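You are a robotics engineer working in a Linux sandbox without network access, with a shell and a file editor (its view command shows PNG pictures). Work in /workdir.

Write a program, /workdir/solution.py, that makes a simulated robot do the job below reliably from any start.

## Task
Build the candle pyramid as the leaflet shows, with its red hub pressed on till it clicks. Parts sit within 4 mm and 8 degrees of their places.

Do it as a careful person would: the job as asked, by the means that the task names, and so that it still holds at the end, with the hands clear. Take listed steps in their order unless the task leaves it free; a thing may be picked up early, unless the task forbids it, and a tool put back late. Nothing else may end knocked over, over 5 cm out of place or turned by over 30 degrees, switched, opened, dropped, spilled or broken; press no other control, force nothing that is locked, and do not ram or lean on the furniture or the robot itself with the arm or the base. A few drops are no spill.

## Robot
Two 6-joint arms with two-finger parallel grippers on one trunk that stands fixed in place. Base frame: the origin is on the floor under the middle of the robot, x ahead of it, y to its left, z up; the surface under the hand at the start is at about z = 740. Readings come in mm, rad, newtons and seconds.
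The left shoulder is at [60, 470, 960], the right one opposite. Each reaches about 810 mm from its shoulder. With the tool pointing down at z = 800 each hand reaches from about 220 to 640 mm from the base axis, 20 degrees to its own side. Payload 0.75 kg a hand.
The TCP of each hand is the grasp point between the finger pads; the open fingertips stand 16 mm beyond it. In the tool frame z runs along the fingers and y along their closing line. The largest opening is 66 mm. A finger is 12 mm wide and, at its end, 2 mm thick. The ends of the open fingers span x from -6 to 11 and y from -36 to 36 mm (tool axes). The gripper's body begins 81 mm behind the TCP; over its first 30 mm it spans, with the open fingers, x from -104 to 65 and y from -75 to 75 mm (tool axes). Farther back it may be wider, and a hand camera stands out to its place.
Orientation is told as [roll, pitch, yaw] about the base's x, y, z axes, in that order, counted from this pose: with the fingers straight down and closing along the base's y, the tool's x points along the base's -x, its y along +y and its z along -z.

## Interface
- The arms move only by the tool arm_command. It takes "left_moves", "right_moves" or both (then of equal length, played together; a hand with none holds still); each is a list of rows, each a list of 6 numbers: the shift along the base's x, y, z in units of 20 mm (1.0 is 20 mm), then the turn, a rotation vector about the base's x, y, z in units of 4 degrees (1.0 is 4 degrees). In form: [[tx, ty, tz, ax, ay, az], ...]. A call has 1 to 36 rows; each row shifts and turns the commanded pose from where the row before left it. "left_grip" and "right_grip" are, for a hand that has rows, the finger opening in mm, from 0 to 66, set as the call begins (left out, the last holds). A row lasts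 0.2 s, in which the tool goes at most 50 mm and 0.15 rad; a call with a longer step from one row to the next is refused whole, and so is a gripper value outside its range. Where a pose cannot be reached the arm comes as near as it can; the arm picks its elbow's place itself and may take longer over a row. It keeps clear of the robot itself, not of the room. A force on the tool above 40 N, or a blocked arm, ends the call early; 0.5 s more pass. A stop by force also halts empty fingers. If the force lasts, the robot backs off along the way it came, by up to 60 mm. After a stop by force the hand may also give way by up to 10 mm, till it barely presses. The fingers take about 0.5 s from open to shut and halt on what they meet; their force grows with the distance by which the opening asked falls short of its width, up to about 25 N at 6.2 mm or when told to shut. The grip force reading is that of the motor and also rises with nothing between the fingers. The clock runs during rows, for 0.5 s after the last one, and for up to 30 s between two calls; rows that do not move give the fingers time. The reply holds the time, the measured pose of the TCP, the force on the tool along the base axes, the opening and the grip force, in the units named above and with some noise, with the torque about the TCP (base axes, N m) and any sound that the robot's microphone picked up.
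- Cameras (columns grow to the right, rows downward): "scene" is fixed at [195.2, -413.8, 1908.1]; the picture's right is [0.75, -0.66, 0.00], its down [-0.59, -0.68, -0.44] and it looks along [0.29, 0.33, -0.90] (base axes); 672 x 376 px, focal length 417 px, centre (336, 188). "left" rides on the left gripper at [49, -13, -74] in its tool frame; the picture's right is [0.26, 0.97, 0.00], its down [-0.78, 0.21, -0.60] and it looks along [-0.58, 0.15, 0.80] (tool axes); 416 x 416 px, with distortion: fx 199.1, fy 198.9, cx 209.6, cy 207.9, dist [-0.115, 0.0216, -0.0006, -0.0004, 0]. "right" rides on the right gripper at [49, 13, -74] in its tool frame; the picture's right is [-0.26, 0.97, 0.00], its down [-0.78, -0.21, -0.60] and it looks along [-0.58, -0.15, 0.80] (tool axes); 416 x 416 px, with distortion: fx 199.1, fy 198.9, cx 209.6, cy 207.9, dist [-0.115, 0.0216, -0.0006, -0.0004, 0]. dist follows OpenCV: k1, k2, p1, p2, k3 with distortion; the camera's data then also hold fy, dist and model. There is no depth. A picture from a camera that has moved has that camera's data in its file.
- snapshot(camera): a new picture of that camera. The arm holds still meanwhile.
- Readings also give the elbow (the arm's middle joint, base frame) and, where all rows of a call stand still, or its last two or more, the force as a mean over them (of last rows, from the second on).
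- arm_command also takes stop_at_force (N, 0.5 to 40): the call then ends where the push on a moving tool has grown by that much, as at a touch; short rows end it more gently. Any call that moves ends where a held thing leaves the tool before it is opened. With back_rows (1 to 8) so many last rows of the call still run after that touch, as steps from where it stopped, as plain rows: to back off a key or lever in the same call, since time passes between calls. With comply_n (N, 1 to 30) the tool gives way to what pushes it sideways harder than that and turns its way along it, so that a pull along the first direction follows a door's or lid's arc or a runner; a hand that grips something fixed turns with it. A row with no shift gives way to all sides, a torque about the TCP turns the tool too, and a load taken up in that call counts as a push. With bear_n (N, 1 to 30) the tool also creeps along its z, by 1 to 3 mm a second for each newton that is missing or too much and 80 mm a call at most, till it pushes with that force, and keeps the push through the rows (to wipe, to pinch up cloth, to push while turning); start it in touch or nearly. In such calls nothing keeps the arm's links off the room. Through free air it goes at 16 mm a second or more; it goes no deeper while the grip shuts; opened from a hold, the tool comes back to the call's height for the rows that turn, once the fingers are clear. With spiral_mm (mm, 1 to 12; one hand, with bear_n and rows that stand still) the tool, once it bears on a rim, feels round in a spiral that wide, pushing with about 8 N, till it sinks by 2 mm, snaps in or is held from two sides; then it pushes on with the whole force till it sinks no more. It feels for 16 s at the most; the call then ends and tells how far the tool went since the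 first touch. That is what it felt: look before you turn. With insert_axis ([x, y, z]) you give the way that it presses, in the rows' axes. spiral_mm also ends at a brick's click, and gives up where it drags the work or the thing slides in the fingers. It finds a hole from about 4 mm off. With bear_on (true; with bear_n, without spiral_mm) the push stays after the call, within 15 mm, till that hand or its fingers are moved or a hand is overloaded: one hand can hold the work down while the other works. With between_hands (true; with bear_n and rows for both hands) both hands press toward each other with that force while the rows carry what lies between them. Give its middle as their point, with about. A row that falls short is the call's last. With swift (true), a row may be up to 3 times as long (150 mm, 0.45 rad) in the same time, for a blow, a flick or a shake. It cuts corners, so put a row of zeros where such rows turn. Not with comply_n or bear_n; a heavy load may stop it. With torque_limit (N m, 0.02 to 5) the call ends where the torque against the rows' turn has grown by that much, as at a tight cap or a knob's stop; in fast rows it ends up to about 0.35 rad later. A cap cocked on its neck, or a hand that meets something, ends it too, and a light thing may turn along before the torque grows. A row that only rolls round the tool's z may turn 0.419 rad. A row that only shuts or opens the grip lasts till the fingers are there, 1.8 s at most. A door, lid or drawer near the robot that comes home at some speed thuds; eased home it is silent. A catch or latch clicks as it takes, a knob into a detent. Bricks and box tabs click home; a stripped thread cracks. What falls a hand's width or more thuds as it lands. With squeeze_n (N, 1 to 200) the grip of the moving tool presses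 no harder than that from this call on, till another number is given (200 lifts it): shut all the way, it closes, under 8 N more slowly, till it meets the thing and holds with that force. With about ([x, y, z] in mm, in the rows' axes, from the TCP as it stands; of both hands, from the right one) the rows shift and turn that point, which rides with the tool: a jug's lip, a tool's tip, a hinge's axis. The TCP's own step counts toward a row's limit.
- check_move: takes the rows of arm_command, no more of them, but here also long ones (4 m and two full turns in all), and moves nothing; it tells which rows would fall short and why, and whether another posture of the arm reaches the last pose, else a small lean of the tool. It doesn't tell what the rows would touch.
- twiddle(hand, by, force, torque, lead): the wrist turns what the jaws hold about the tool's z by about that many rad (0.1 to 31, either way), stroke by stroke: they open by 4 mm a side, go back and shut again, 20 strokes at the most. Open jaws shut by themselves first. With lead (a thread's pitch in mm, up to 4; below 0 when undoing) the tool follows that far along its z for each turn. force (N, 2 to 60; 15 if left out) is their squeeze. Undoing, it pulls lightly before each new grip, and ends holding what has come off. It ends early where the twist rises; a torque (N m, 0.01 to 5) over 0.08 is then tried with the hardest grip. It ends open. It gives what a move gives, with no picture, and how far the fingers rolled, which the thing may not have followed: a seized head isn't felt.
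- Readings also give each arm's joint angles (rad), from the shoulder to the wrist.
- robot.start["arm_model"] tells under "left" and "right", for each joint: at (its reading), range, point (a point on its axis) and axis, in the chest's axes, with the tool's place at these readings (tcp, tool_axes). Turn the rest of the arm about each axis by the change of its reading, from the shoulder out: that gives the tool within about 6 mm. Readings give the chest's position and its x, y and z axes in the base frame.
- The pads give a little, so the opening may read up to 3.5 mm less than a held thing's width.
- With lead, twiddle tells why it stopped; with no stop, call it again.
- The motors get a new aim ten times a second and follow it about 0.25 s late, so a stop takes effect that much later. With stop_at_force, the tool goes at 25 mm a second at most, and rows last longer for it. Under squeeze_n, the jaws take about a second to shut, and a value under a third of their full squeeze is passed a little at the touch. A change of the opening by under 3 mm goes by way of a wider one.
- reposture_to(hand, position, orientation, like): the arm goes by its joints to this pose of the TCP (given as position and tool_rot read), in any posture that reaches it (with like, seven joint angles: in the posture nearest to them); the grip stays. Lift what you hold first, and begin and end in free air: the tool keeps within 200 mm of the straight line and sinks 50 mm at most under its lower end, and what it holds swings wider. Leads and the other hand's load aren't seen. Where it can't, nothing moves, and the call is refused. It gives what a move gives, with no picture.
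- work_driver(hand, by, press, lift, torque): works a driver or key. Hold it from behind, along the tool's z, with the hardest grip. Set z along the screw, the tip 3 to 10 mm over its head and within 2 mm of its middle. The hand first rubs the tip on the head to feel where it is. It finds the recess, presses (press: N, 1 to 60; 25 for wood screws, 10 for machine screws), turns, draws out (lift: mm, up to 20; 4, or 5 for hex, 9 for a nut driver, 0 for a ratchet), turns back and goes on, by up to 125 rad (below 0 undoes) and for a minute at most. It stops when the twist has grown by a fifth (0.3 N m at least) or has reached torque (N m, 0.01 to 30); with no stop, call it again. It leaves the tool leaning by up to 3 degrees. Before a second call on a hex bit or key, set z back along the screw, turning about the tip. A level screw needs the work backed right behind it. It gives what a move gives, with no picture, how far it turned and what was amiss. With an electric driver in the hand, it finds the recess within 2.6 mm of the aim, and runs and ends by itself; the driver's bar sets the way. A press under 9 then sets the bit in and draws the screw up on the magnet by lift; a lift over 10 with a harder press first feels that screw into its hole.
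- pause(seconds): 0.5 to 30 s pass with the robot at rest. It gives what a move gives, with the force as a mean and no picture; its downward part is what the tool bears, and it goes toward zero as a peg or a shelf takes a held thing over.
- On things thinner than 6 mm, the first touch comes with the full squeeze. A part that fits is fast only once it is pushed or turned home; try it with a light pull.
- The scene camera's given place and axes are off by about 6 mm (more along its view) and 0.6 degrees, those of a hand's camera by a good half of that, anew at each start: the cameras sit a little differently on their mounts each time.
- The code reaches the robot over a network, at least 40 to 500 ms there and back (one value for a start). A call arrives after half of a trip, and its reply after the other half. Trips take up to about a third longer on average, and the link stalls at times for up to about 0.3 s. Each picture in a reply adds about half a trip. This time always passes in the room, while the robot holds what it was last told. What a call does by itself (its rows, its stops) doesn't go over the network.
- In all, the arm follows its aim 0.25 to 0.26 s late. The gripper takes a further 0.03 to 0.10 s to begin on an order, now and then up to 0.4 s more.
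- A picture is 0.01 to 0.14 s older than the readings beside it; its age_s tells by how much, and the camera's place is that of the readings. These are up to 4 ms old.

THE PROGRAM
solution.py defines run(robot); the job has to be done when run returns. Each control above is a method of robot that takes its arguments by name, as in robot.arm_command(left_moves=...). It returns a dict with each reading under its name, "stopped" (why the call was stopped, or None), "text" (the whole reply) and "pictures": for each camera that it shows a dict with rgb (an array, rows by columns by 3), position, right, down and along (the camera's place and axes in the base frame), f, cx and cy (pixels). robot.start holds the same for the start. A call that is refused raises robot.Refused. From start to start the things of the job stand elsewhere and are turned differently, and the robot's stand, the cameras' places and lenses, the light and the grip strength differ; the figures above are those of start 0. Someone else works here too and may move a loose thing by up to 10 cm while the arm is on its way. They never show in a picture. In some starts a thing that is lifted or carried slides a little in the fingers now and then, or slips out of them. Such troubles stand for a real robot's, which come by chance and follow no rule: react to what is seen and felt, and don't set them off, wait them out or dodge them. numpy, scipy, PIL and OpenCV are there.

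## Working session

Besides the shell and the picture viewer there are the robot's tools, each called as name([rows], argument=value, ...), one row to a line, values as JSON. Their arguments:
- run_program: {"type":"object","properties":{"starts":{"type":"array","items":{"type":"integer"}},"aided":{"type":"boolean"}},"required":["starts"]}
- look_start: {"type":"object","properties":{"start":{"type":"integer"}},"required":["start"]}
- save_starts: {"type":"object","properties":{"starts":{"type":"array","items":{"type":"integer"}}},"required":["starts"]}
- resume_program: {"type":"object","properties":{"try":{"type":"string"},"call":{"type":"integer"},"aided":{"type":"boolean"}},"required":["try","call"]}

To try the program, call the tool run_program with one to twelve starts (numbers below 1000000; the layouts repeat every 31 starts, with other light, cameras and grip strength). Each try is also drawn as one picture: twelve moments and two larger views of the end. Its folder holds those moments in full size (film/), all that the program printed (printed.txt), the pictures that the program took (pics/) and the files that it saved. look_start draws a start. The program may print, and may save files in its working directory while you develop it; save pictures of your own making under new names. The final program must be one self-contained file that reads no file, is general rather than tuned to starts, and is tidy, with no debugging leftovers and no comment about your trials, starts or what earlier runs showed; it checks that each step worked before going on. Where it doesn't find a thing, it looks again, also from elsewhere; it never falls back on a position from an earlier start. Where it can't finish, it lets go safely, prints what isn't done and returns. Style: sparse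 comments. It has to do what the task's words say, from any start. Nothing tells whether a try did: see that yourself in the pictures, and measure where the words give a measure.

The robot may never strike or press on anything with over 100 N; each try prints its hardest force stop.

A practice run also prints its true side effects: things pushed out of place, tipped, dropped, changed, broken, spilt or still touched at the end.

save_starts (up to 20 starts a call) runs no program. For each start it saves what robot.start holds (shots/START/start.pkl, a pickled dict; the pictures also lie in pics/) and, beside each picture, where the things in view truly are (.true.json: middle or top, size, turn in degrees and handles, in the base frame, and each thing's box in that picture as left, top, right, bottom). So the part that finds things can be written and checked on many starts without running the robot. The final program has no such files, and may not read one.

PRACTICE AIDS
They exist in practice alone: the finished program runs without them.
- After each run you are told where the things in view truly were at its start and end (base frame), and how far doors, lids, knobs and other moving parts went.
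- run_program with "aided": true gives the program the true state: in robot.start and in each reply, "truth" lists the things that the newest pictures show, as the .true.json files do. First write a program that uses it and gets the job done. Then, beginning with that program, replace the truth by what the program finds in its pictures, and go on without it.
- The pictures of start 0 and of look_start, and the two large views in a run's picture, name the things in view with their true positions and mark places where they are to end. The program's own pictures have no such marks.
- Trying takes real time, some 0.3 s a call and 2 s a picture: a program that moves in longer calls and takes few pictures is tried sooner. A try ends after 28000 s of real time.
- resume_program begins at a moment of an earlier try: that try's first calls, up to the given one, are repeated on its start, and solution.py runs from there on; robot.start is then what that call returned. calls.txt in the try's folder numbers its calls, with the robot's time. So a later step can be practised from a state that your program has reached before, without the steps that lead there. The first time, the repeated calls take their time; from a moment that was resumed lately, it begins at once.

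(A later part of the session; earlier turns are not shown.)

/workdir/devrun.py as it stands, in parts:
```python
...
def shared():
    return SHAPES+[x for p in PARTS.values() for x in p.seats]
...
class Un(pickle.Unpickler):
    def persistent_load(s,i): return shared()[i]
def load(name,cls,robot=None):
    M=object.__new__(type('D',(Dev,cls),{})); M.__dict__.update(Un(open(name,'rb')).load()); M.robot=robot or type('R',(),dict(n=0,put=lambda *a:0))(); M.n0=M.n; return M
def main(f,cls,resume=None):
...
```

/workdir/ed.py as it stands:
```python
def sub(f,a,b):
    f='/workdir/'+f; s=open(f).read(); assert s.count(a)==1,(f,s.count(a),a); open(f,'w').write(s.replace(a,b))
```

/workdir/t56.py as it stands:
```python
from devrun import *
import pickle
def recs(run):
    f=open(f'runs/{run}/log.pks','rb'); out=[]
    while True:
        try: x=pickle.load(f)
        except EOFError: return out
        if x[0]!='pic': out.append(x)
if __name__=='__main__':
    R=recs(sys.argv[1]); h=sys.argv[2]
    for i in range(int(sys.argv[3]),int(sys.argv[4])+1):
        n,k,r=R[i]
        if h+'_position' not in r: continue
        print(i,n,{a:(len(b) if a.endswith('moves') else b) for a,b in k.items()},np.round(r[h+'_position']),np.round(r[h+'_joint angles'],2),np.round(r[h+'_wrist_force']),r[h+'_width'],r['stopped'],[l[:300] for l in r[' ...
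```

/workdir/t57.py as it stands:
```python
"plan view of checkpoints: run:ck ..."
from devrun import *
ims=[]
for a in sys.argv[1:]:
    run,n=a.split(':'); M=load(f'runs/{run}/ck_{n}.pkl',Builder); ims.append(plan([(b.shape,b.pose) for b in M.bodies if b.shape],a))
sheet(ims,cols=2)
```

```bash
cd /workdir && grep -n "stopped\|slipped\|again\|checkpoint\|take \|sits\|turned\|site\|put down" runs/034_start339/out.txt | cut -c1-130 | sed -n '1,200p' | grep -v checkpoint
```

```text
12:25 site [ 486. -111.  740.] 7.63 [(2.0, array([ 360., -120.]))]
16:41 put down base 2.47 [ 360. -120.  740.] 0.0
18:51 site [ 359. -120.  740.] 2.03 []
23:67 put down vane 4.0 [421. 359. 756.] 36.0
25:76 site [ 360. -121.  740.] 2.05 []
27:76 take [ 635. -313.  739.] 0.3 grip [ 3. -3. 82.] 35.0
35:114 sits turntable after 1 [-0.53  0.05 -0.35] 0.26 0.8
38:114 take [384. 129. 740.] 0.81 grip [-0. -4. 18.] 45.0
45:151 sits tree after 1 [0.35 0.3  0.14] 0.28 0.8
48:151 take [367.  34. 740.] 0.06 grip [ 3. -1. 18.] 45.0
55:188 sits tree after 1 [-0.24  0.32  0.06] 0.25 0.8
58:188 take [287.  72. 740.] 0.41 grip [ 3.  2. 18.] 45.0
65:223 sits tree after 1 [ 0.07  0.35 -0.14] 0.37 0.8
68:223 take [ 515. -366.  754.] 0.11 grip [-1. -3. 64.] 30.0
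76:254 sits pillar after 1 [-0.52  0.01  0.19] 0.1 0.8
79:254 take [ 522. -321.  754.] 0.06 grip [-3. -1. 64.] 30.0
87:292 sits pillar after 1 [-0.15 -0.03  0.09] 0.07 0.8
90:292 take [ 529. -277.  754.] 0.17 grip [-3. -2. 64.] 30.0
98:334 sits pillar after 1 [-0.11 -0.38  0.47] 0.16 0.8
101:334 take [ 324. -338.  740.] 0.18 grip [ 0. 34.  5.] 30.0
112:384 sits yoke after 1 [-1.07 -0.02  0.42] 0.25 0.8
115:384 take [315. 357. 745.] 0.19 grip [-3. -1. 46.] 30.0
126:430 sits candle after 2 [ 0.01 -0.66 -0.54] 0.11 0.8
129:430 take [ 281. -122.  763.] 0.08 grip [-2. -3. 46.] 30.0
137:470 sits candle after 1 [-0.27  0.14 -0.52] 0.17 0.8
140:470 take [313. 312. 745.] 0.93 grip [-3. -1. 46.] 30.0
148:507 sits candle after 1 [-0.27 -0.35 -0.49] 0.07 0.8
151:507 take [313. 267. 746.] 0.6 grip [-5. -1. 47.] 45.0
161:553 sits candle after 2 [-0.44 -0.59 -0.19] 0.3 0.8
164:553 take [ 415. -575.  740.] 0.06 grip [-3.  1. 11.] 30.0
173:588 sits hub after 1 [ 0.59 -0.12  0.42] 0.17 0.8
176:588 take [464.  63. 765.] 2.77 grip [3. 0. 5.] 60.0
180:vane: the place is out of reach; trying again
182:609 put down vane 3.13 [477. 355. 756.] 36.0
185:618 take [477. 354. 756.] 35.64 grip [3. 0. 5.] 60.0
197:661 sits vane after 2 [-0.18  5.05  0.11] 2.75 0.8
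203:673 take [569. 403. 755.] 34.61 grip [12.  0.  5.] 30.0
209:vane: out of reach; trying again
211:704 put down vane 5.97 [379. 406. 756.] 36.0
215:720 turned right -20.0 [  0.24  -0.5   -0.2   -2.79  -0.89 -13.36]
218:720 take [382. 409. 756.] 36.98 grip [3. 0. 5.] 30.0
226:760 sits vane after 1 [ 0.02 -0.07  0.42] 1.86 0.8
229:768 turned right -60.0 [ -0.94  -0.47  -0.04  -0.45  -2.29 -56.87]
232:768 take [466. 264. 765.] 4.22 grip [3. 0. 5.] 30.0
244:831 sits vane after 3 [ 0.26  0.04 -0.82] 1.2 0.8
248:839 turned right 80.0 [ 0.58  0.87  0.1   1.65 -0.83 71.93]
251:845 turned right 40.0 [-0.7   0.94 -0.   -0.52  0.54 31.21]
254:845 take [516. 121. 756.] 35.26 grip [12.  0.  5.] 30.0
257:864 !! stopped in row 2 (left hand)='the force on the tool passed its limit at 44 N (the readings are from after the stop); th
258:vane: the arm was stopped; trying again
261:868 take [642. 105. 755.] 35.61 grip [12.  0.  5.] 30.0
265:vane: the place is out of reach; trying again
267:898 put down vane 5.11 [371. 409. 756.] 36.0
268:904 !! stopped in row 3 (left hand)='the force on the tool passed its limit at 40 N (the readings are from after the stop); th
269:vane: the arm was stopped; trying again
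271:907 put down vane 6.37 [403. 137. 756.] 36.0
274:921 take [405. 132. 755.] 38.75 grip [3. 0. 5.] 45.0
279:vane: the arm was stopped; trying again
286:978 sits vane after 1 [ 0.11 -0.35  0.49] 2.24 0.8
289:986 turned right 40.0 [-0.17  0.29  0.11  1.87  0.04 30.19]
292:994 turned right 40.0 [-0.65 -0.33  0.13 -0.45 -1.98 37.45]
295:994 take [416. 359. 755.] 36.28 grip [12.  0.  5.] 30.0
298:vane: the vane is not where it was; trying again
301:1008 take [527. 120. 757.] 36.41 grip [12.  0.  5.] 30.0
302:1020 !! stopped in row 2 (left hand)='the force on the tool passed its limit at 40 N (the readings are from after the stop); t
303:vane: the arm was stopped; trying again
306:1024 take [541. 118. 761.] 33.92 grip [12.  0.  5.] 30.0
307:1037 !! stopped in row 2 (left hand)='the force on the tool passed its limit at 40 N (the readings are from after the stop); t
308:vane: the arm was stopped; trying again
311:1041 take [558. 109. 756.] 36.36 grip [21.  0.  5.] 30.0
312:1053 !! stopped in row 3 (left hand)='the force on the tool passed its limit at 40 N (the readings are from after the stop); t
313:vane: the arm was stopped; trying again
317:vane: the arm was stopped; trying again
320:1060 take [568. 104. 756.] 35.53 grip [21.  0.  5.] 30.0
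322:vane: the arm was stopped; trying again
325:1067 take [574. 104. 756.] 35.84 grip [21.  0.  5.] 30.0
326:1079 !! stopped in row 3 (left hand)='the force on the tool passed its limit at 41 N (the readings are from after the stop); t
327:vane: the arm was stopped; trying again
330:1083 take [584.  96. 756.] 39.41 grip [21.  0.  5.] 30.0
331:1097 !! stopped in row 3 (left hand)='the force on the tool passed its limit at 40 N (the readings are from after the stop); t
332:vane: the arm was stopped; trying again
335:1101 take [584.  97. 756.] 40.18 grip [12.  0.  5.] 30.0
336:1115 !! stopped in row 3 (left hand)='the force on the tool passed its limit at 40 N (the readings are from after the stop); t
337:vane: the arm was stopped; trying again
```

```bash
cd /workdir && sed -n '1,12p;174,204p;250,280p' runs/034_start339/out.txt | cut -c1-260; python t57.py 034_start339:25 034_start339:845; cat runs/034_start339/calls.txt | sed -n '860,868p' | cut -c1-300
```

```text
5 scene discover 5.2s [('base', 0, 483, -102, 0.95), ('leaflet', 1, 724, -127, 1.0), ('yoke', 2, 324, -329, 1.0), ('turntable', 5, 648, -305, 0.93)] unsure hu ra ra ra pi pi pi tr tr tr ca ca ca va va va va va va
7 left discover 2.8s [('turntable', 4, 638, -308, 0.76), ('tree', 10, 383, 129, 1.0), ('tree', 10, 366, 34, 1.0), ('vane', 14, 464, 64, 1.0), ('vane', 13, 514, 124, 0.98), ('vane', 14, 462, 266, 0.96), ('vane', 13, 640, 109, 1.0), ('vane', 13, 619, 369, 0.96)]
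10 right discover 2.9s [('hub', 3, 416, -573, 0.98), ('rack', 6, 514, -374, 0.96), ('pillar', 9, 529, -274, 0.97), ('pillar', 9, 515, -364, 0.96)] unsure tu0.2 ra ra pi tr0.1 tr0.1 tr ca ca ca va
13 right discover 0.3s [('pillar', 9, 522, -318, 0.97)] unsure ra ra tr0.1 tr0.1 tr ca ca ca va
15 left discover 0.3s [('tree', 10, 284, 72, 0.97)] unsure ra ra ca ca ca va
17 left discover 0.3s [('candle', 12, 311, 355, 1.0), ('candle', 12, 309, 306, 0.97), ('candle', 12, 308, 259, 0.74), ('vane', 13, 565, 406, 0.97)] unsure ra ra ca0.1
19 left discover 0.1s [] unsure yo0.2 ra ra
21 right discover 0.0s [] unsure ra ra
23 right discover 0.5s [('rack', 7, 313, 220, 0.91)] unsure ra
25 left discover 0.8s [] unsure ra
== checkpoint 25 t=67 cpu 19
25 site [ 486. -111.  740.] 7.63 [(2.0, array([ 360., -120.]))]
== checkpoint 588 t=910 cpu 115
588 vane [(1.72, 'left', 0), (2.01, 'left', 0), (2.86, 'left', 0)]
588 take [464.  63. 765.] 2.77 grip [3. 0. 5.] 60.0
598 at grip [ 1.06  0.77  0.37 -0.23 -0.34  0.17]
604 closed 8.3 [ 0.78 -0.67  0.24 -0.18 -0.24  0.55]
607 lifted 8.3 [-0.78  0.05 -0.14 -0.36  0.62  0.03]
vane: the place is out of reach; trying again
== checkpoint 609 t=939 cpu 116
609 put down vane 3.13 [477. 355. 756.] 36.0
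== checkpoint 618 t=958 cpu 118
618 vane [(2.4, 'left', 0), (2.95, 'left', 0), (3.81, 'left', 0)]
618 take [477. 354. 756.] 35.64 grip [3. 0. 5.] 60.0
627 at grip [ 0.69 -0.15 -0.17 -0.29 -0.51  0.2 ]
629 closed 8.6 [ 1.41  0.85 -1.14 -0.28 -0.37  0.4 ]
631 lifted 8.6 [ 0.62  0.17  1.   -1.01 -0.57 -0.16]
636 far [-5.4 -5.6 28.4] tilt [5.4 0.6] yaw 0.2 sig 0.5 Fz 0.0 114/85 L:va101/91 L:yo43/74,va106/50,hu232/91 R:va142/96,yo110/93,tu42/83,ba74/91,hu152/99 
639 over [ 2.  -1.2 23.7] tilt [ 0.6 -0.3] yaw -0.5 sig 0.2 Fz 2.2  e1.9 L:yo16/87,va93/58,hu239/79 R:va140/99,yo108/93,tu41/82,ba74/94,hu125/96 
645 pushed [-0.6  0.7 17.3] tilt [-1.  -1.6] yaw 0.0 sig 0.5 Fz 6.5  e1.6>1.7>1.8 L:yo36/77,hu239/75,va87/50 R:va133/97,yo110/90,tu42/80,ba77/94,hu91/97 
648 over [ 0.1  1.8 22.9] tilt [-0.4 -2. ] yaw -0.4 sig 0.3 Fz -6.1  L:yo22/63,va85/54,hu242/70 R:va149/98,yo113/93,tu42/83,ba79/96,hu106/98 
653 retraced vane [-3.78 -0.15 -1.3   0.    0.    0.  ] [-0.2  -0.56  2.76 -6.72  1.79  4.09] 104 0.34 1.02
653 pushed [-0.3 -0.4  8.9] tilt [ 0.1 -0.2] yaw -0.2 sig 0.9 Fz 3.2  e2.2>0.6 L:yo59/69,hu267/78,va50/86 R:yo88/92,tu43/81,va118/100,ba76/96,hu82/93 
656 pushed [-1.  -0.2  0.5] tilt [-0.1 -0. ] yaw -0.2 sig 0.9 Fz 4.6  L:yo119/81,tu17/64,hu196/64,va29/48 R:yo92/89,va110/98,tu41/78,ba84/95,hu71/92 
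661 retraced vane [0. 0. 0. 0. 0. 0.] [-6.82 -1.54  0.58 -0.72  0.86  0.08] 124 0.23 0.93
661 sits vane after 2 [-0.18  5.05  0.11] 2.75 0.8
== checkpoint 661 t=1010 cpu 124
661 doubt vane 0.8 [-0.18  5.05  0.11] 2.75
667 lean [ -1.44  -1.37 214.44]
672 lean [ -1.23  -0.89 214.66]
673 vane [(3.01, 'left', 0), (3.33, 'left', -20)]
673 take [569. 403. 755.] 34.61 grip [12.  0.  5.] 30.0
686 at grip [-1.8  -0.03 -2.23  0.74  0.24 -0.21]
839 vane [(6.24, 'left', 40)]
845 turned right 40.0 [-0.7   0.94 -0.   -0.52  0.54 31.21]
== checkpoint 845 t=1369 cpu 155
845 vane [(4.09, 'left', 0)]
845 take [516. 121. 756.] 35.26 grip [12.  0.  5.] 30.0
863 retraced vane [0. 0. 0. 0. 0. 0.] [ 7.89 -1.04  1.56 -0.98 -0.48  1.07] 77 0.4 0.77
863 at grip [ -0.3    0.21 -11.5    1.68  -0.21  -0.15]
864 !! stopped in row 2 (left hand)='the force on the tool passed its limit at 44 N (the readings are from after the stop); the commanded pose is now the measured one'stopped in row 2 (left hand): the force on the tool passed its limit at 44 N (the readings ar
vane: the arm was stopped; trying again
== checkpoint 868 t=1396 cpu 156
868 vane [(4.96, 'left', 0)]
868 take [642. 105. 755.] 35.61 grip [12.  0.  5.] 30.0
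886 at grip [ 1.38 -1.27  5.22 -2.45 -3.68 -0.97]
894 closed 8.2 [-0.82 -0.33 -0.55 -0.55  0.44 -0.22]
896 lifted 8.0 [ 2.05 -0.14  0.55 -0.96  3.23  2.54]
vane: the place is out of reach; trying again
== checkpoint 898 t=1428 cpu 158
898 put down vane 5.11 [371. 409. 756.] 36.0
904 !! stopped in row 3 (left hand)='the force on the tool passed its limit at 40 N (the readings are from after the stop); the commanded pose is now the measured one'stopped in row 3 (left hand): the force on the tool passed its limit at 40 N (the readings ar
vane: the arm was stopped; trying again
== checkpoint 907 t=1448 cpu 162
907 put down vane 6.37 [403. 137. 756.] 36.0
== checkpoint 921 t=1472 cpu 166
921 vane [(5.47, 'left', 20), (3.94, 'left', 0)]
921 take [405. 132. 755.] 38.75 grip [3. 0. 5.] 45.0
939 at grip [-3.14  2.84 -3.92 -7.67  3.33  4.84]
948 closed 8.5 [-2.03  2.78 -4.74 -7.74  3.49  4.68]
950 lifted 8.5 [-1.42  0.24 -0.02 -0.67  0.24 -0.11]
952 !!  OUT OF REACH
vane: the arm was stopped; trying again
== checkpoint 954 t=1514 cpu 167
860 1388.5 s arm_command
861 1389.5 s arm_command
862 1390.5 s arm_command
863 1390.6 s snapshot
864 1391.8 s arm_command
865 1392.6 s arm_command
866 1393.4 s arm_command
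867 1395.4 s arm_command
868 1396.2 s arm_commandTraceback (most recent call last):
  File "/workdir/t57.py", line 5, in <module>
    run,n=a.split(':'); M=load(f'runs/{run}/ck_{n}.pkl',Builder); ims.append(plan([(b.shape,b.pose) for b in M.bodies if b.shape],a))
                          ~~~~^^^^^^^^^^^^^^^^^^^^^^^^^^^^^^^^^^
  File "/workdir/devrun.py", line 72, in load
    M=object.__new__(type('D',(Dev,cls),{})); M.__dict__.update(Un(open(name,'rb')).load()); M.robot=robot or type('R',(),dict(n=0,put=lambda *a:0))(); M.n0=M.n; return M
                                                                ~~~~~~~~~~~~~~~~~~~~~~~~^^
AttributeError: Can't get attribute 'Refused' on <module '__main__' from '/workdir/t57.py'>
```

View /workdir/v/a.png

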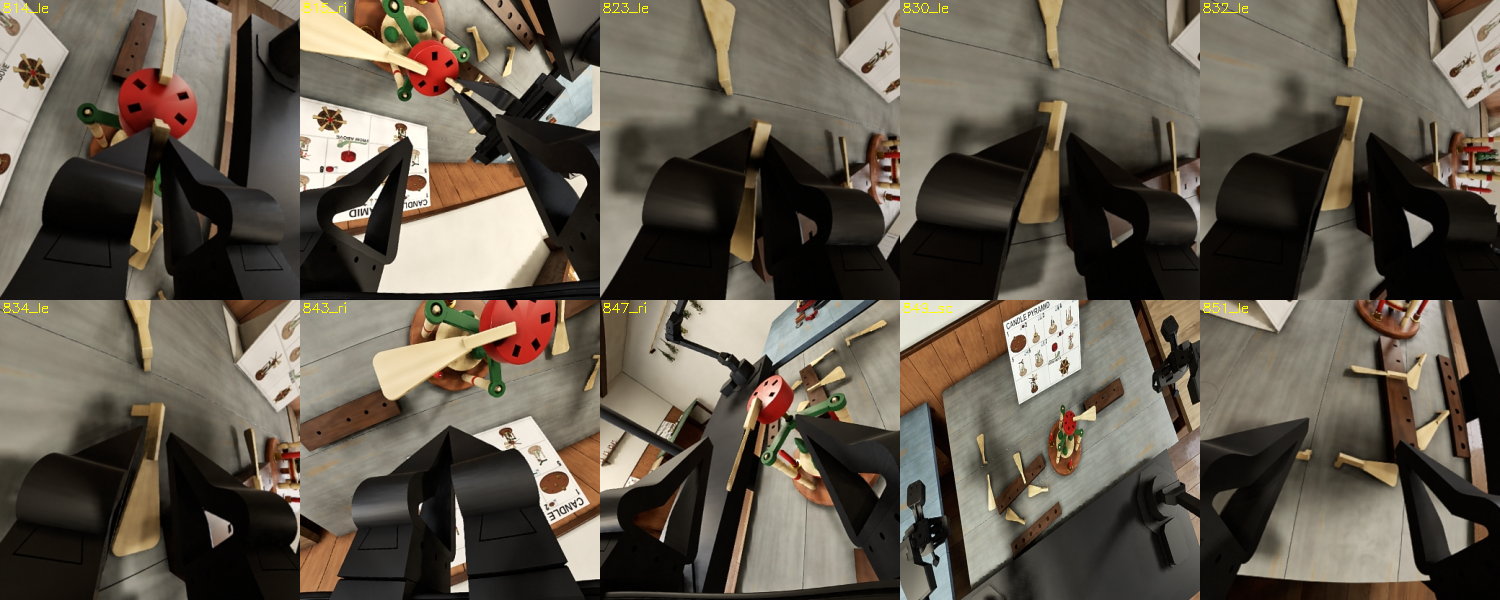

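View /workdir/runs/034_start339/film.png

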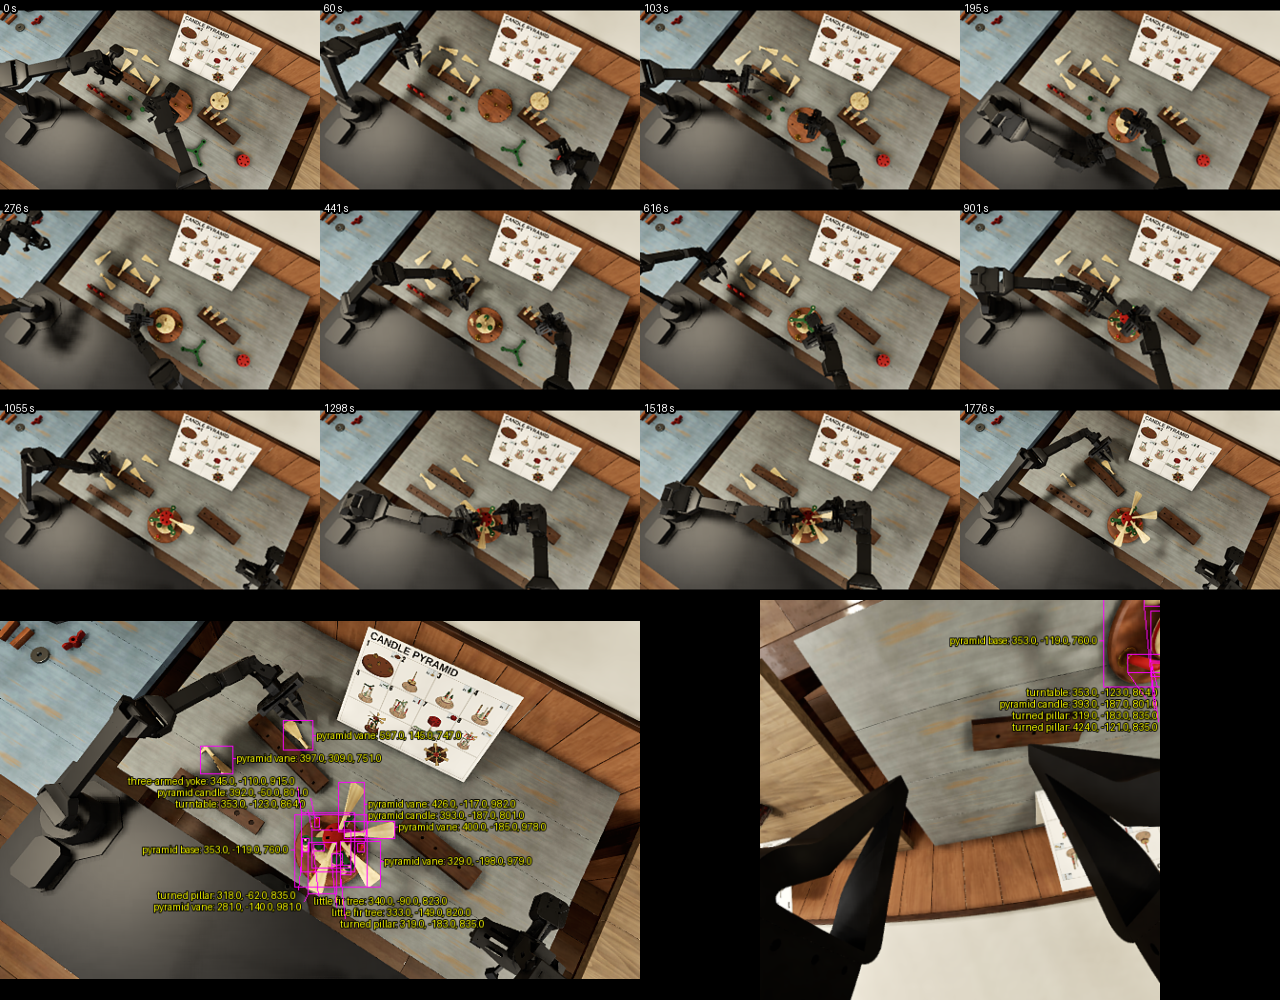

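```bash
cd /workdir && python - <<'E'
from ed import sub
sub('devrun.py',"    def persistent_load(s,i): return shared()[i]\n","    def persistent_load(s,i): return shared()[i]\n    def find_class(s,m,n): return OSError if n=='Refused' else super().find_class(m,n)\n")
sub('devrun.py',"M.n0=M.n; return M","M.n0=M.n; M.mishaps=(Trouble,getattr(robot,'Refused',OSError),ValueError,IndexError); return M")
E
for r in runs/03[0-4]_start*; do [ -f $r/out.txt ] && echo $r $(grep -B3 -m1 "== checkpoint" $r/out.txt | grep discover | tail -1 | sed 's/.*unsure/unsure/') $(grep "rack placed" $r/out.txt | cut -d' ' -f2-4) $(grep -c "passed its limit" $r/out.txt); done; python t57.py 034_start339:25 034_start340:$(ls runs/034_start340 | grep ck_ | sed 's/ck_//;s/.pkl//' | sort -n | head -1) 034_start345:$(ls runs/034_start345 | grep ck_ | sed 's/ck_//;s/.pkl//' | sort -n | head -1)  034_start333:19
```

```text
runs/030_start218 unsure 0
runs/030_start221 unsure ra-0.1 rack placed candle 0
runs/030_start222 unsure ra rack placed candle 0
runs/030_start224 unsure 0
runs/030_start227 unsure 0
runs/030_start228 unsure 0
runs/030_start229 unsure 0
runs/030_start234 unsure 1
runs/030_start236 unsure 0
runs/030_start240 unsure 0
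runs/030_start243 unsure 0
runs/030_start246 unsure ra rack placed candle 0
runs/031_start253 unsure ra rack placed candle 0
runs/031_start255 unsure 0
runs/031_start258 unsure 0
runs/031_start259 unsure 0
runs/031_start265 unsure ra rack placed candle 0
runs/031_start277 unsure 0
runs/032_start248 unsure 0
runs/032_start251 unsure ra rack placed candle 0
runs/032_start254 unsure 0
runs/032_start256 unsure ra rack placed pillar 0
runs/032_start261 unsure 0
runs/032_start263 unsure 0
runs/032_start268 unsure ra rack placed candle 0
runs/032_start276 unsure 0
runs/032_start284 unsure ra rack placed candle 0
runs/032_start286 unsure 0
runs/032_start289 unsure 0
runs/032_start296 unsure 0
runs/034_start333 unsure 0
runs/034_start334 unsure tu0.2 ra rack placed candle 0
runs/034_start335 unsure ra rack placed candle 0
runs/034_start336 unsure 0
runs/034_start337 unsure ra 0
runs/034_start339 unsure ra 8
runs/034_start340 unsure ra tr-0.1 tr0.1 rack placed candle 4
runs/034_start343 unsure 0
runs/034_start345 unsure 1
runs/034_start352 unsure 0
runs/034_start354 unsure ra0.2 rack placed candle 0
runs/034_start355 unsure 0
```

View /workdir/v/a.png

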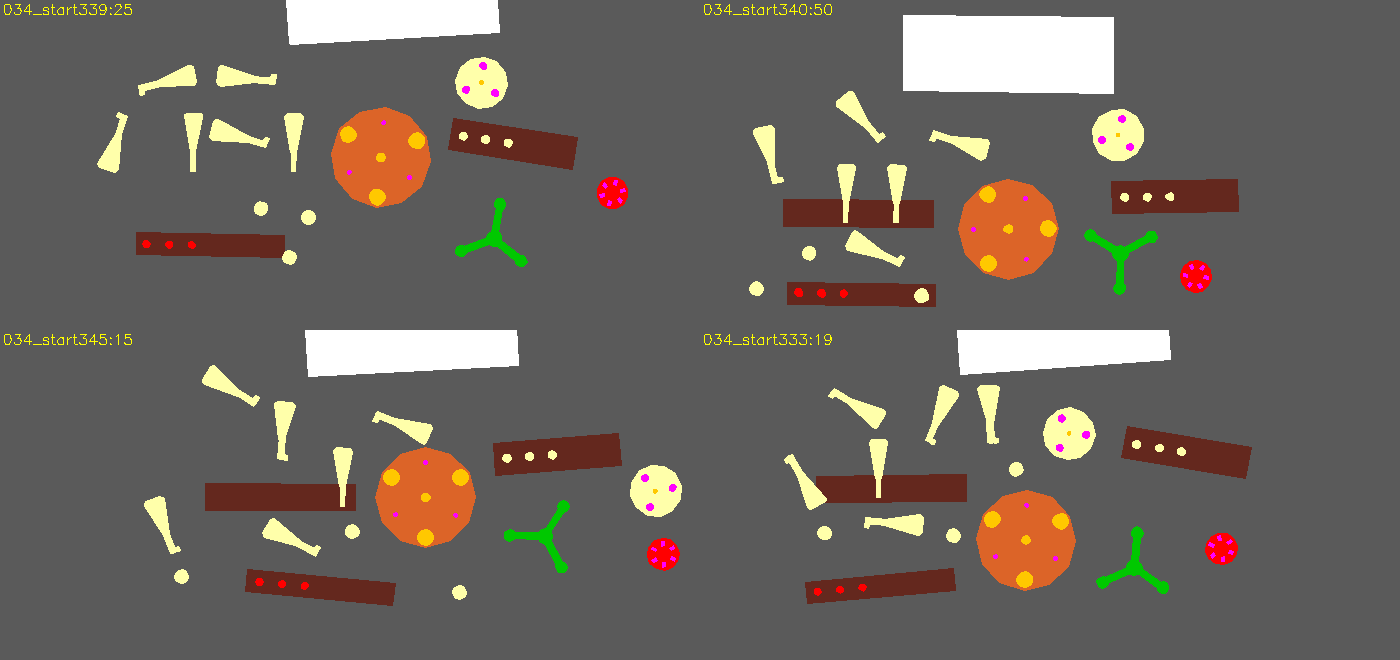

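```bash
cd /workdir && grep -n "sits hub" runs/034_start340/out.txt; sed -n '1,30p' runs/034_start340/out.txt | cut -c1-150; grep -v checkpoint runs/034_start340/out.txt | sed -n '/sits hub/,$p' | cut -c1-210 | head -60
```

```text
229:713 sits hub after 1 [ 0.27 -0.2   0.01] 0.2 0.8
5 scene discover 3.0s [('base', 0, 341, 26, 0.95), ('leaflet', 1, 619, 28, 1.0), ('yoke', 2, 293, -199, 0.98), ('hub', 3, 249, -350, 0.99), ('turntabl
7 left discover 1.3s [('pillar', 9, 368, 249, 0.69), ('pillar', 9, 404, -208, 0.67), ('tree', 10, 205, 199, 0.88), ('vane', 13, 435, 490, 1.0), ('vane
10 right discover 0.8s [('pillar', 9, 406, -246, 0.87), ('pillar', 9, 406, -201, 0.94), ('pillar', 9, 407, -292, 0.89)] unsure ra pi0.2 tr0.1 tr tr ca
13 left discover 0.6s [('tree', 10, 294, 431, 0.85), ('candle', 12, 212, 360, 0.96), ('candle', 12, 206, 402, 0.76), ('candle', 12, 215, 452, 0.64), (
15 right discover 0.2s [] unsure ra pi0.2 tr0.1 tr0.2 tr ca0.2 ca0.1 ca0.0
17 right discover 0.1s [] unsure ra tr0.1 tr0.2 tr ca0.2 ca0.1 ca0.0
19 right discover 0.1s [] unsure ra tr0.1 tr0.2 tr ca0.2 ca0.1 ca0.0
21 left discover 0.2s [] unsure ra tr-0.1 tr ca0.2
23 left discover 0.4s [] unsure ra tr-0.1 tr ca0.2
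25 left discover 0.1s [('tree', 10, 223, 537, 0.78)] unsure ra tr-0.1 tr0.1
27 left discover 0.2s [] unsure ra tr-0.1 tr0.2
29 right discover 0.1s [] unsure ra tr-0.1 tr0.2
31 left discover 0.7s [] unsure ra tr-0.1 tr0.2
33 right discover 0.3s [] unsure ra tr-0.0 tr0.2
35 left discover 0.3s [] unsure ra tr-0.0 tr0.2
37 left discover 0.4s [] unsure ra tr-0.1 tr0.2
39 right discover 0.1s [] unsure ra tr-0.1 tr0.2
41 left discover 0.5s [] unsure ra tr-0.1 tr0.1
43 right discover 0.1s [] unsure ra tr-0.1 tr0.1
46 left discover 0.5s [] unsure ra tr-0.1 tr0.1
48 left discover 0.6s [] unsure yo0.1 ra tr-0.1 tr0.1
50 right discover 0.2s [] unsure ra tr-0.1 tr0.1
50 rack placed candle [0. 0. 0.] [212. 327. 740.] -0.1
== checkpoint 50 t=136 cpu 22
53 scene discover 0.0s [] unsure tr-0.1 tr0.1
55 left discover 0.6s [] unsure tr-0.1 tr0.1
57 left discover 0.6s [] unsure tr-0.1 tr0.1
59 left discover 0.4s [] unsure tr-0.1
59 site [342.  35. 740.] 1.19 []
68 at grip [ 0.31 -0.7  -0.61 -0.44  0.29  0.03]
713 sits hub after 1 [ 0.27 -0.2   0.01] 0.2 0.8
713 vane [(1.23, 'left', 0), (1.29, 'left', 0), (1.81, 'left', 0), (0.84, 'left', 0), (0.89, 'left', 0), (1.87, 'left', 0)]
713 take [438. 498. 755.] 36.24 grip [3. 0. 5.] 30.0
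731 at grip [-0.38 -1.07  2.63 -0.32  1.88 -0.02]
740 closed 7.5 [-0.19 -2.63 -1.74 -0.24  1.95  0.02]
742 lifted 7.5 [ 0.5  -0.33 -0.42  1.41  0.29 -0.16]
748 far [  4.9 -14.5  34.8] tilt [ 2.4 -1. ] yaw 0.1 sig 0.3 Fz 0.7 >1.4>2.1 L:va81/97 L:yo54/94,va83/69,hu218/98 R:va127/94,yo150/86,tu26/69,ba74/93,hu107/94 
757 over [-0.1  0.7 23.1] tilt [-1.1  0.2] yaw 1.0 sig 0.2 Fz -3.6 8>0.7>1.5 L:yo64/90,va83/65,ba10/100,hu242/93 R:va112/95,yo144/86,tu24/66,ba74/93,hu111/98 
767 pushed [ 0.  -0.3  7.9] tilt [-1.   0.5] yaw 0.7 sig 0.4 Fz 2.7 .2>0.7>1.1 L:yo71/88,va61/44,ba16/93,hu269/93 R:va104/97,yo132/87,tu27/70,ba74/87,hu81/95 
770 pushed [-0.1 -0.5  0.9] tilt [-1.1 -0. ] yaw 0.7 sig 0.5 Fz 6.2  L:yo78/78,va56/46,hu270/85,ba21/100 R:yo132/87,tu28/60,va104/95,ba72/90,hu81/97 
775 sits vane after 1 [ 0.22 -0.47  1.25] 2.28 0.7
775 vane [(1.33, 'left', 0), (1.39, 'left', 0), (1.93, 'left', -20), (1.78, 'left', 0), (1.83, 'left', 20)]
775 take [359. 359. 765.] 2.24 grip [3. 0. 5.] 30.0
793 at grip [ 0.31 -1.   -0.57  0.98  2.27 -1.47]
795 closed 8.4 [ 1.05 -0.16 -0.11  0.83  2.27 -1.55]
798 lifted 8.4 [ 0.27  0.41  0.51 -0.85 -0.28  0.26]
804 far OFF[ 1. -2. -1.] [ 4.   7.6 33.5] tilt [ 1.5 -0.2] yaw 0.5 sig 0.5 Fz -4.3 /95 L:va66/93,yo71/85,va67/97,ba12/35,hu83/93 R:va131/97,yo73/95,tu31/77,ba54/87,va59/76,hu96/100 
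812 retraced vane [0. 0. 0. 0. 0. 0.] [ 9.24  2.41  0.24  0.08 -0.35 -0.16] 72 0.14 0.98
813 over [ 1.4  9.6 25.1] tilt [0.7 2.5] yaw 1.6 sig 0.4 Fz 11.5 >2.1 L:va71/94,yo64/84,va68/95,ba8/27,hu86/93 R:va113/98,yo71/95,tu31/74,ba52/80,va45/86,hu92/98 
823 pushed [ 0.6  8.1 24.8] tilt [1.3 3.7] yaw 5.8 sig 0.5 Fz 34.6 8>6.7 L:va69/81,yo73/89,va77/83,ba3/3,hu76/85 R:va116/99,yo64/96,tu38/81,va31/96,ba46/86,hu86/100 
826 over [ 0.2  7.8 24.8] tilt [-0.2  3.3] yaw 6.8 sig 0.6 Fz 11.6  L:va66/90,yo70/94,va61/77,ba5/13,hu79/84 R:va109/93,yo70/95,tu36/69,ba55/85,va28/100,hu78/100 
834 !! stopped in row 17 (left hand)='the force on the tool passed its limit at 40 N (the readings are from after the stop); the commanded pose is now the measured one'stopped in row 17 (left hand): the force o
836 pushed [-4.2  1.6 25.8] tilt [-0.5  2.5] yaw 11.8 sig 1.1 Fz 2.0 >5.7 L:va68/89,yo70/91,va96/66,ba4/17,hu72/89 R:va127/95,yo52/96,tu46/73,ba57/75,va24/95,hu82/86 stopped in row 17 (left hand)='the force on 
838 retraced vane [  0.     0.     0.    -1.26   0.57 -13.93] [-14.28  -4.7    0.33   1.39  -4.76  12.44] 72 0.04 0.85
839 over [  4.2 -17.5  28.5] tilt [ 1.1 -2.1] yaw 13.1 sig 1.0 Fz -8.1  L:va66/86,yo64/7,va94/82,ba17/56,hu75/84 R:va132/94,yo62/82,tu65/78,va20/90,ba87/86,hu86/98 
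849 pushed [ -2.3 -10.9  24.5] tilt [ 1.6 -1.5] yaw 0.3 sig 0.5 Fz 28.1 >6.6 L:va68/82,yo57/71,va85/94,ba8/45,hu81/79 R:va116/85,yo66/89,tu49/73,ba89/88,va33/81,hu69/89 
851 retraced hub [0. 0. 0. 0. 0. 0.] [-3.33  3.66 -0.42 -0.   -0.12 -0.28] 70 0.29 0.81
852 over [ -2.2 -11.6  25. ] tilt [ 1.4 -3.4] yaw 0.4 sig 0.5 Fz 7.0  L:va68/85,yo56/75,va88/94,ba7/30,hu77/79 R:yo64/85,va103/70,tu45/73,ba91/80,va32/84,hu72/92 
862 pushed [-3.  -7.7 25.4] tilt [ 0.8 -0.5] yaw -7.6 sig 0.5 Fz 32.6 >5.0 L:va72/77,yo64/84,va89/74,ba3/18,hu68/88 R:va128/89,yo70/92,tu43/76,ba94/88,va33/87,hu69/91 
866 over [-2.5 -6.8 25.2] tilt [ 1.1 -0.4] yaw -7.2 sig 0.5 Fz 13.3  L:va68/85,yo51/84,va86/94,ba5/26,hu66/91 R:va126/89,yo66/89,tu46/69,ba52/78,va46/63,hu69/93 
873 !! stopped in row 3 (left hand)='the force on the tool passed its limit at 40 N (the readings are from after the stop); the commanded pose is now the measured one'stopped in row 3 (left hand): the force on 
vane: the arm was stopped; trying again
882 retraced hub [ 0.    0.    0.   -1.07 -0.48 15.96] [ 15.89 -10.05   0.5    3.4    3.09  -3.84] 45 0.12 0.95
882 far OFF[ 2. -2. -8.] [ 13.5 -20.2  24.9] tilt [7.5 9.8] yaw -17.3 sig 1.6 Fz 0.9  L:va73/67,yo39/0,va85/3,ba14/0,hu23/4 R:va40/3,yo43/0,va56/51,hu95/92 
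890 retraced vane [ 0.    0.    0.    0.06 -3.16 35.86] [19.92  6.1   1.65  0.42  1.58 -7.88] 96 0.01 0.74
891 retraced vane [ 2.77  0.   -0.37  0.   30.   -0.  ] [ 0.55  0.67  4.32 -4.14 -0.71  0.42] 45 0.18 0.95
891 over OFF[-2. -2. -0.] [ 22.7 -16.5  19.5] tilt [37.4 -7.5] yaw -44.4 sig 1.7 Fz 9.0 va73/57,yo60/1,tu7/0,va85/71,ba47/21,hu115/80 R:yo95/95,tu23/100,va68/94,va80/92,hu81/95 
vane: out of reach; trying again
894 put down vane 3.0 [595. 459. 756.] 36.0
895 !! heard='thud' stopped in row 17 (left hand)='the held thing left the tool; the commanded pose is now the measured one'heard: thudstopped in row 17 (left hand): the held thing left the tool; the commanded 
895 lost vane [536. 165. 740.]
vane: the vane slipped out; trying again
901 scene discover 1.1s [] unsure ba-0.1 ra0.2 va-0.1 va0.2
903 left discover 2.3s [('vane', 27, 311, -173, 0.74)] unsure ba-0.1 ra-0.1 va0.1 va-0.1
906 left discover 2.2s [] unsure ba-0.1 ra-0.1 va-0.1 va-0.1
908 right discover 1.1s [] unsure ba-0.1 ra-0.1 va-0.1 va-0.1
909 !! stopped in row 24 (left hand)='the force on the tool passed its limit at 40 N (the readings are from after the stop); the commanded pose is now the measured one'stopped in row 24 (left hand): the force o
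914 left discover 1.7s [] unsure ba-0.1 ra-0.1 va-0.1 va-0.1
916 right discover 0.8s [] unsure ba-0.1 ra-0.1 va-0.1 va-0.1
919 left discover 1.2s [] unsure ba-0.1 ra-0.1 va-0.1 va-0.1
921 left discover 0.9s [] unsure ba-0.1 ra-0.1 va-0.1 va-0.1
923 right discover 3.2s [] unsure ba-0.1 ra-0.1 va-0.1 va-0.1
925 left discover 0.5s [] unsure ba-0.1 le0.2 ra-0.1 va-0.1 va-0.1
927 right discover 0.9s [] unsure ba-0.1 ra-0.1 va-0.1 va-0.1
929 right discover 1.9s [] unsure ba-0.1 ra-0.1 va-0.1 va-0.1
vane: not found; trying again
934 scene discover 1.8s [] unsure ba-0.1 ra-0.1 va-0.1 va-0.1
937 left discover 1.4s [] unsure ba-0.1 ra-0.1 va-0.1 va-0.1
939 left discover 1.4s [('base', 0, 453, 87, 0.64), ('vane', 26, 711, 309, 0.9)] unsure ba0.0 ra-0.1 va-0.1 va0.1
941 left discover 1.6s [] unsure ba0.2 le0.2 ra-0.1 va-0.1 va0.1
```

```bash
cd /workdir && grep "stopped\|slipped\|again\|take \|sits\|turned\|site\|put down\|lost\|doubt\|lean" runs/034_start333/out.txt | cut -c1-110 | sed -n '/sits hub/,$p' | head -90
```

```text
517 sits hub after 1 [-0.32 -0.15  0.37] 0.11 0.8
517 take [581.  65. 756.] 36.11 grip [3. 0. 5.] 30.0
555 sits vane after 1 [ 0.16 -0.6   1.06] 2.15 0.8
555 take [544. 470. 755.] 29.23 grip [3. 0. 5.] 30.0
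591 sits vane after 1 [-0.17  0.21  0.52] 1.84 0.8
591 take [472. 292. 765.] 3.02 grip [3. 0. 5.] 15.0
631 sits vane after 1 [ 0.07 -0.09  0.69] 1.59 0.8
631 take [582. 190. 755.] 37.14 grip [12.  0.  5.] 30.0
670 sits vane after 1 [ 0.12 -0.13  0.63] 2.02 0.8
677 turned right 40.0 [-0.57 -0.14 -0.12  1.56  1.52 34.68]
677 take [632. 418. 756.] 39.03 grip [3. 0. 5.] 30.0
726 sits vane after 1 [-0.14  0.04  0.61] 1.81 0.8
733 turned right 40.0 [-0.21 -0.57 -0.05  1.62  2.   35.85]
740 turned left 60.0 [ -0.54   1.33  -0.    -0.13  -5.15 -17.57]
754 put down vane 1.93 [359. 347. 756.] 36.0
763 take [357. 346. 756.] 36.43 grip [12.  0.  5.] 30.0
814 sits vane after 2 [-0.21 -0.99 -0.01] 2.29 0.4
814 doubt vane -0.1 [-0.18  0.48  0.25] 0.84
820 lean [ -6.14  -3.52 216.9 ]
825 lean [ -6.53  -6.12 215.71]
826 lost vane [384. -28. 740.]
836 turned left 60.0 [-0.75  0.5  -0.26 -2.77 -1.05 59.9 ]
836 doubt tree -0.1 [-0.16 -0.16 -0.03] 0.45
841 lean [ -9.28   0.14 215.42]
846 lean [ -8.66   0.45 215.41]
847 lost tree [400.  20. 740.]
857 turned left -80.0 [ -0.34  -0.34   0.1   -0.91   4.36 -69.75]
857 doubt tree -0.1 [ 0.2  -0.4   0.04] 0.24
857 doubt tree -0.1 [0.2  0.14 0.08] 0.21
864 lean [ 10.29   2.36 215.44]
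872 lean [ 10.47   2.3  215.69]
873 lost tree [345. -16. 740.]
873 lost tree [376.  34. 740.]
880 take [ 376. -101.  759.] 103.05 grip [ 4.  0. 20.] 60.0
901 lost base [374.  -1. 740.]
tree: the pyramid is not where it was; trying again
980 lost base [374.  -1. 740.]
tree: the pyramid is not where it was; trying again
tree: not found; trying again
1023 put down tree 6.37 [ 453. -185.  759.] 103.0
1040 take [ 450. -182.  759.] 103.72 grip [ 4. -2. 21.] 75.0
tree: the tree does not go in; trying again
1181 turned left -40.0 [ 0.35 -0.61 -0.07 -0.97 -0.14 17.78]
1187 turned left -60.0 [ -0.82   0.43  -0.09  -2.3   -1.17 -59.92]
1267 sits tree after 8 [-0.44 -0.92  0.26] 0.46 0.8
1267 doubt vane 0.8 [-0.4  -3.62 -4.46] 3.4
1273 lean [  1.49  -1.7  215.36]
1278 lean [  2.17  -1.07 215.5 ]
1286 lost tree [297. -36. 779.]
tree: out of reach; trying again
1316 lost tree [299. -38. 779.]
1316 lost tree [328.  18. 777.]
tree: out of reach; trying again
1318 doubt tree -0.1 [-0.33 -0.67  0.2 ] 0.39
1325 lean [  6.17  -1.1  215.83]
1330 lean [  2.5   -0.85 215.7 ]
1331 sits badly tree [-4.32 15.37 -0.04] 0.67
1338 lost tree [299. -39. 779.]
1338 lost tree [377. -34. 740.]
tree: out of reach; trying again
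```

```bash
cd /workdir && python t56.py 034_start340 left 799 834 | cut -c1-170; python t56.py 034_start340 right 802 803 | cut -c1-170;  python t56.py 034_start340 right 812 812 | cut -c1-170; python t56.py 034_start340 right 821 821 | cut -c1-170; python t56.py 034_start340 right 834 834 | cut -c1-170; sed -n 120,175p dev.py
```

```text
799 arm_command {'right_moves': 36} [371. 373. 826.] [0.28 0.44 0.   1.84 0.04 1.28 0.24] [ 4. -2. -6.] 8.4 None []
800 arm_command {'right_moves': 3} [371. 373. 826.] [0.28 0.44 0.   1.84 0.04 1.28 0.24] [ 3. -2. -5.] 8.4 None []
801 arm_command {'left_moves': 27} [ 334.   80. 1024.] [0.88 0.17 0.   1.53 0.2  1.1  2.47] [-6.  7. -5.] 8.4 None []
802 arm_command {'right_moves': 23, 'right_grip': 66} [ 334.   79. 1025.] [0.88 0.17 0.   1.52 0.2  1.1  2.47] [-4.  5. -4.] 8.4 None []
805 arm_command {'left_moves': 4} [ 343.   75. 1023.] [0.89 0.19 0.   1.5  0.16 1.08 2.49] [-4.  7. -0.] 8.4 None []
806 arm_command {'left_moves': 3} [ 343.   75. 1023.] [0.89 0.19 0.   1.5  0.15 1.08 2.5 ] [ 1. -0.  8.] 8.4 None []
807 arm_command {'left_moves': 3} [ 341.   75. 1018.] [0.89 0.19 0.   1.51 0.16 1.07 2.5 ] [-0. -1.  8.] 8.5 None []
808 arm_command {'left_moves': 2} [ 342.   75. 1018.] [0.89 0.19 0.   1.51 0.16 1.08 2.49] [-0. -0.  8.] 8.5 None []
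809 arm_command {'left_moves': 2} [ 342.   75. 1017.] [0.89 0.19 0.   1.52 0.16 1.07 2.49] [ 2. -1. 10.] 8.5 None []
810 arm_command {'left_moves': 2} [ 341.   76. 1017.] [0.89 0.2  0.   1.51 0.17 1.08 2.49] [-2.  3.  8.] 8.7 None []
811 arm_command {'left_moves': 2} [ 342.   75. 1017.] [0.89 0.2  0.   1.52 0.17 1.08 2.49] [ 1. -2. 12.] 8.7 None []
814 arm_command {'left_moves': 4} [ 349.   73. 1016.] [0.87 0.22 0.   1.47 0.19 1.1  2.48] [-6.  7.  8.] 8.7 None []
815 arm_command {'left_moves': 3} [ 350.   74. 1016.] [0.87 0.22 0.   1.47 0.2  1.11 2.48] [-1.  0. 15.] 8.7 None []
816 arm_command {'left_moves': 3} [ 350.   75. 1016.] [0.87 0.22 0.   1.48 0.2  1.1  2.47] [ 0. -1. 18.] 8.7 None []
817 arm_command {'left_moves': 3} [ 350.   76. 1016.] [0.86 0.22 0.   1.48 0.2  1.11 2.47] [-6.  6. 16.] 8.7 None []
818 arm_command {'left_moves': 3} [ 351.   76. 1016.] [0.86 0.22 0.   1.47 0.2  1.11 2.47] [-6.  7. 18.] 8.7 None []
819 arm_command {'left_moves': 3} [ 352.   74. 1016.] [0.86 0.23 0.   1.47 0.21 1.1  2.47] [-6.  7. 19.] 8.7 None []
820 arm_command {'left_moves': 3} [ 352.   74. 1016.] [0.86 0.23 0.   1.47 0.21 1.1  2.47] [-1.  1. 22.] 8.7 None []
821 arm_command {'left_moves': 12} [ 353.   70. 1015.] [0.86 0.22 0.   1.49 0.22 1.06 2.46] [ 3. -3. 35.] 8.8 None []
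824 arm_command {'left_moves': 4} [ 350.   73. 1016.] [0.87 0.21 0.   1.51 0.2  1.05 2.5 ] [ 2. -2. 12.] 8.8 None []
827 arm_command {'left_moves': 7} [ 358.   74. 1014.] [0.82 0.25 0.   1.45 0.31 1.12 2.35] [-6.  6. 18.] 8.6 None []
828 arm_command {'left_moves': 3} [ 360.   72. 1013.] [0.81 0.25 0.   1.46 0.32 1.11 2.34] [ 1.  2. 28.] 8.6 None []
829 arm_command {'left_moves': 3} [ 359.   73. 1013.] [0.81 0.25 0.   1.46 0.32 1.11 2.34] [ 5. -2. 32.] 8.6 None []
830 arm_command {'left_moves': 3} [ 359.   73. 1013.] [0.81 0.25 0.   1.46 0.32 1.1  2.35] [ 6. -2. 32.] 8.4 None []
831 arm_command {'left_moves': 3} [ 359.   74. 1013.] [0.81 0.25 0.   1.47 0.32 1.1  2.35] [ 6. -3. 34.] 8.4 None []
832 arm_command {'left_moves': 3} [ 358.   74. 1013.] [0.81 0.25 0.   1.47 0.32 1.1  2.35] [ 4.  0. 34.] 8.4 None []
833 arm_command {'left_moves': 3} [ 359.   75. 1013.] [0.81 0.25 0.   1.47 0.33 1.1  2.35] [ 5. -3. 37.] 8.4 None []
834 arm_command {'left_moves': 31} [ 360.   74. 1012.] [0.8  0.24 0.   1.48 0.34 1.09 2.34] [0. 0. 2.] 8.4 stopped in row 17 (left hand): the force on the tool passed its
802 arm_command {'right_moves': 23, 'right_grip': 66} [ 354.  -48. 1021.] [0.62 0.31 0.   1.7  1.32 1.09 1.31] [-7. -6. -0.] 66.2 None []
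821 arm_command {'left_moves': 12} [ 355.  -46. 1021.] [0.62 0.32 0.   1.69 1.32 1.1  1.31] [-3. -2.  0.] 66.2 None []
834 arm_command {'left_moves': 31} [ 355.  -46. 1020.] [0.62 0.32 0.   1.69 1.32 1.1  1.32] [-2. -1. -1.] 66.2 stopped in row 17 (left hand): the force on the tool passed
def rundir(run): return glob.glob(f'/workdir/runs/{run}')[0]
def stream(run):
    f=open(rundir(run)+'/log.pks','rb'); L=[]
    while True:
        try: L.append(pickle.load(f))
        except Exception: return L
def files(run,L):
    F=sorted(glob.glob(rundir(run)+'/pics/*.png'),key=lambda f:int(os.path.basename(f).split('_')[0])); out={}
    for n in ('left','right','scene'):
        I=[i for i,e in enumerate(L) if n in (e[2].get('pictures') or {})]; G=[f for f in F if f.endswith(n+'.png')]
        for i,f in zip(I[::-1],G[::-1]) if len(G)>=len(I) else zip(I,G): out[i,n]=f
    return out
def calls(run):
    "the calls of a run, with their pictures"
    L=[e for e in stream(run) if e[0]!='pic']; F=files(run,L)
    for i,e in enumerate(L):
        for n,d in (e[2].get('pictures') or {}).items():
            im=cv2.imread(F[i,n])
            if im is not None: d['rgb']=im[...,::-1]
    return L
def pics(run,want=None):
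    "pictures of a run with the estimate of their time"
    S=stream(run); L=[e for e in S if e[0]!='pic']; out={}; F=files(run,L)
    for _,i,r in (e for e in S if e[0]=='pic'):
        if (i,r['name']) not in F or want is not None and not want(i,r): continue
        out[i,r['name']]=r
    P=[]
    for (i,n),r in out.items():
        p=Picture(n,dict(L[i][2]['pictures'][n],rgb=cv2.imread(F[i,n])[...,::-1]))
        p.i=i; p.pose=Pose(*r['pose']); p.white=r['white']; p.r=r; p.tag=r['tag']; p.truth=L[i][2].get('truth')
        p.bodies=[(k,None if s is None else SHAPES[s],Pose(*x),lost,par) for k,s,x,lost,par in r['bodies']]
        p.solids=[(s,x) for k,s,x,lost,par in p.bodies if s and not lost]
        for a,w,q in r['arms'].values(): p.solids+=[(fingers(w),Pose(*a)),(hand_body(w),Pose(*a))]
        P.append(p)
    return P
def overlay(p,s=1,crop=None,dots=True,flip=True):
    im=cv2.resize(gam(bgr(p),.8),None,fx=s,fy=s,interpolation=cv2.INTER_CUBIC)
    for k,(n,sup,sur,x,flat) in p.r['fits'].items():
        if n and dots:
            for u,v in p.pixels(flat): cv2.circle(im,(int(((u+.5)*s-.5)*16),int(((v+.5)*s-.5)*16)),12,(255,255,0) if sup>.55 else (255,0,255),-1,cv2.LINE_AA,4)
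    if crop is not None: u,v,r=crop; im=cv2.getRectSubPix(im,(int(2*r*s),int(2*r*s)),(float(u*s),float(v*s)))
    if p.name!='scene' and flip: im=cv2.rotate(im,cv2.ROTATE_180)
    cv2.putText(im,f'{p.i}{p.name[0]} {p.tag}',(2,14),0,.5,(0,255,255),1); return im
def plan(solids,name=''):
    im=np.full((330,700,3),90,np.uint8)
    for s,x in solids:
        for pc in s.pieces:
            c=x(pc.corners()); uv=np.stack([(650-c[:,1])/2,(800-c[:,0])/2],1).round().astype(np.int32); col=PAL[int(np.ravel(pc.material)[0])].tolist()
            cv2.fillConvexPoly(im,cv2.convexHull(uv),col)
    cv2.putText(im,name,(2,14),0,.5,(0,255,255),1); return im
```

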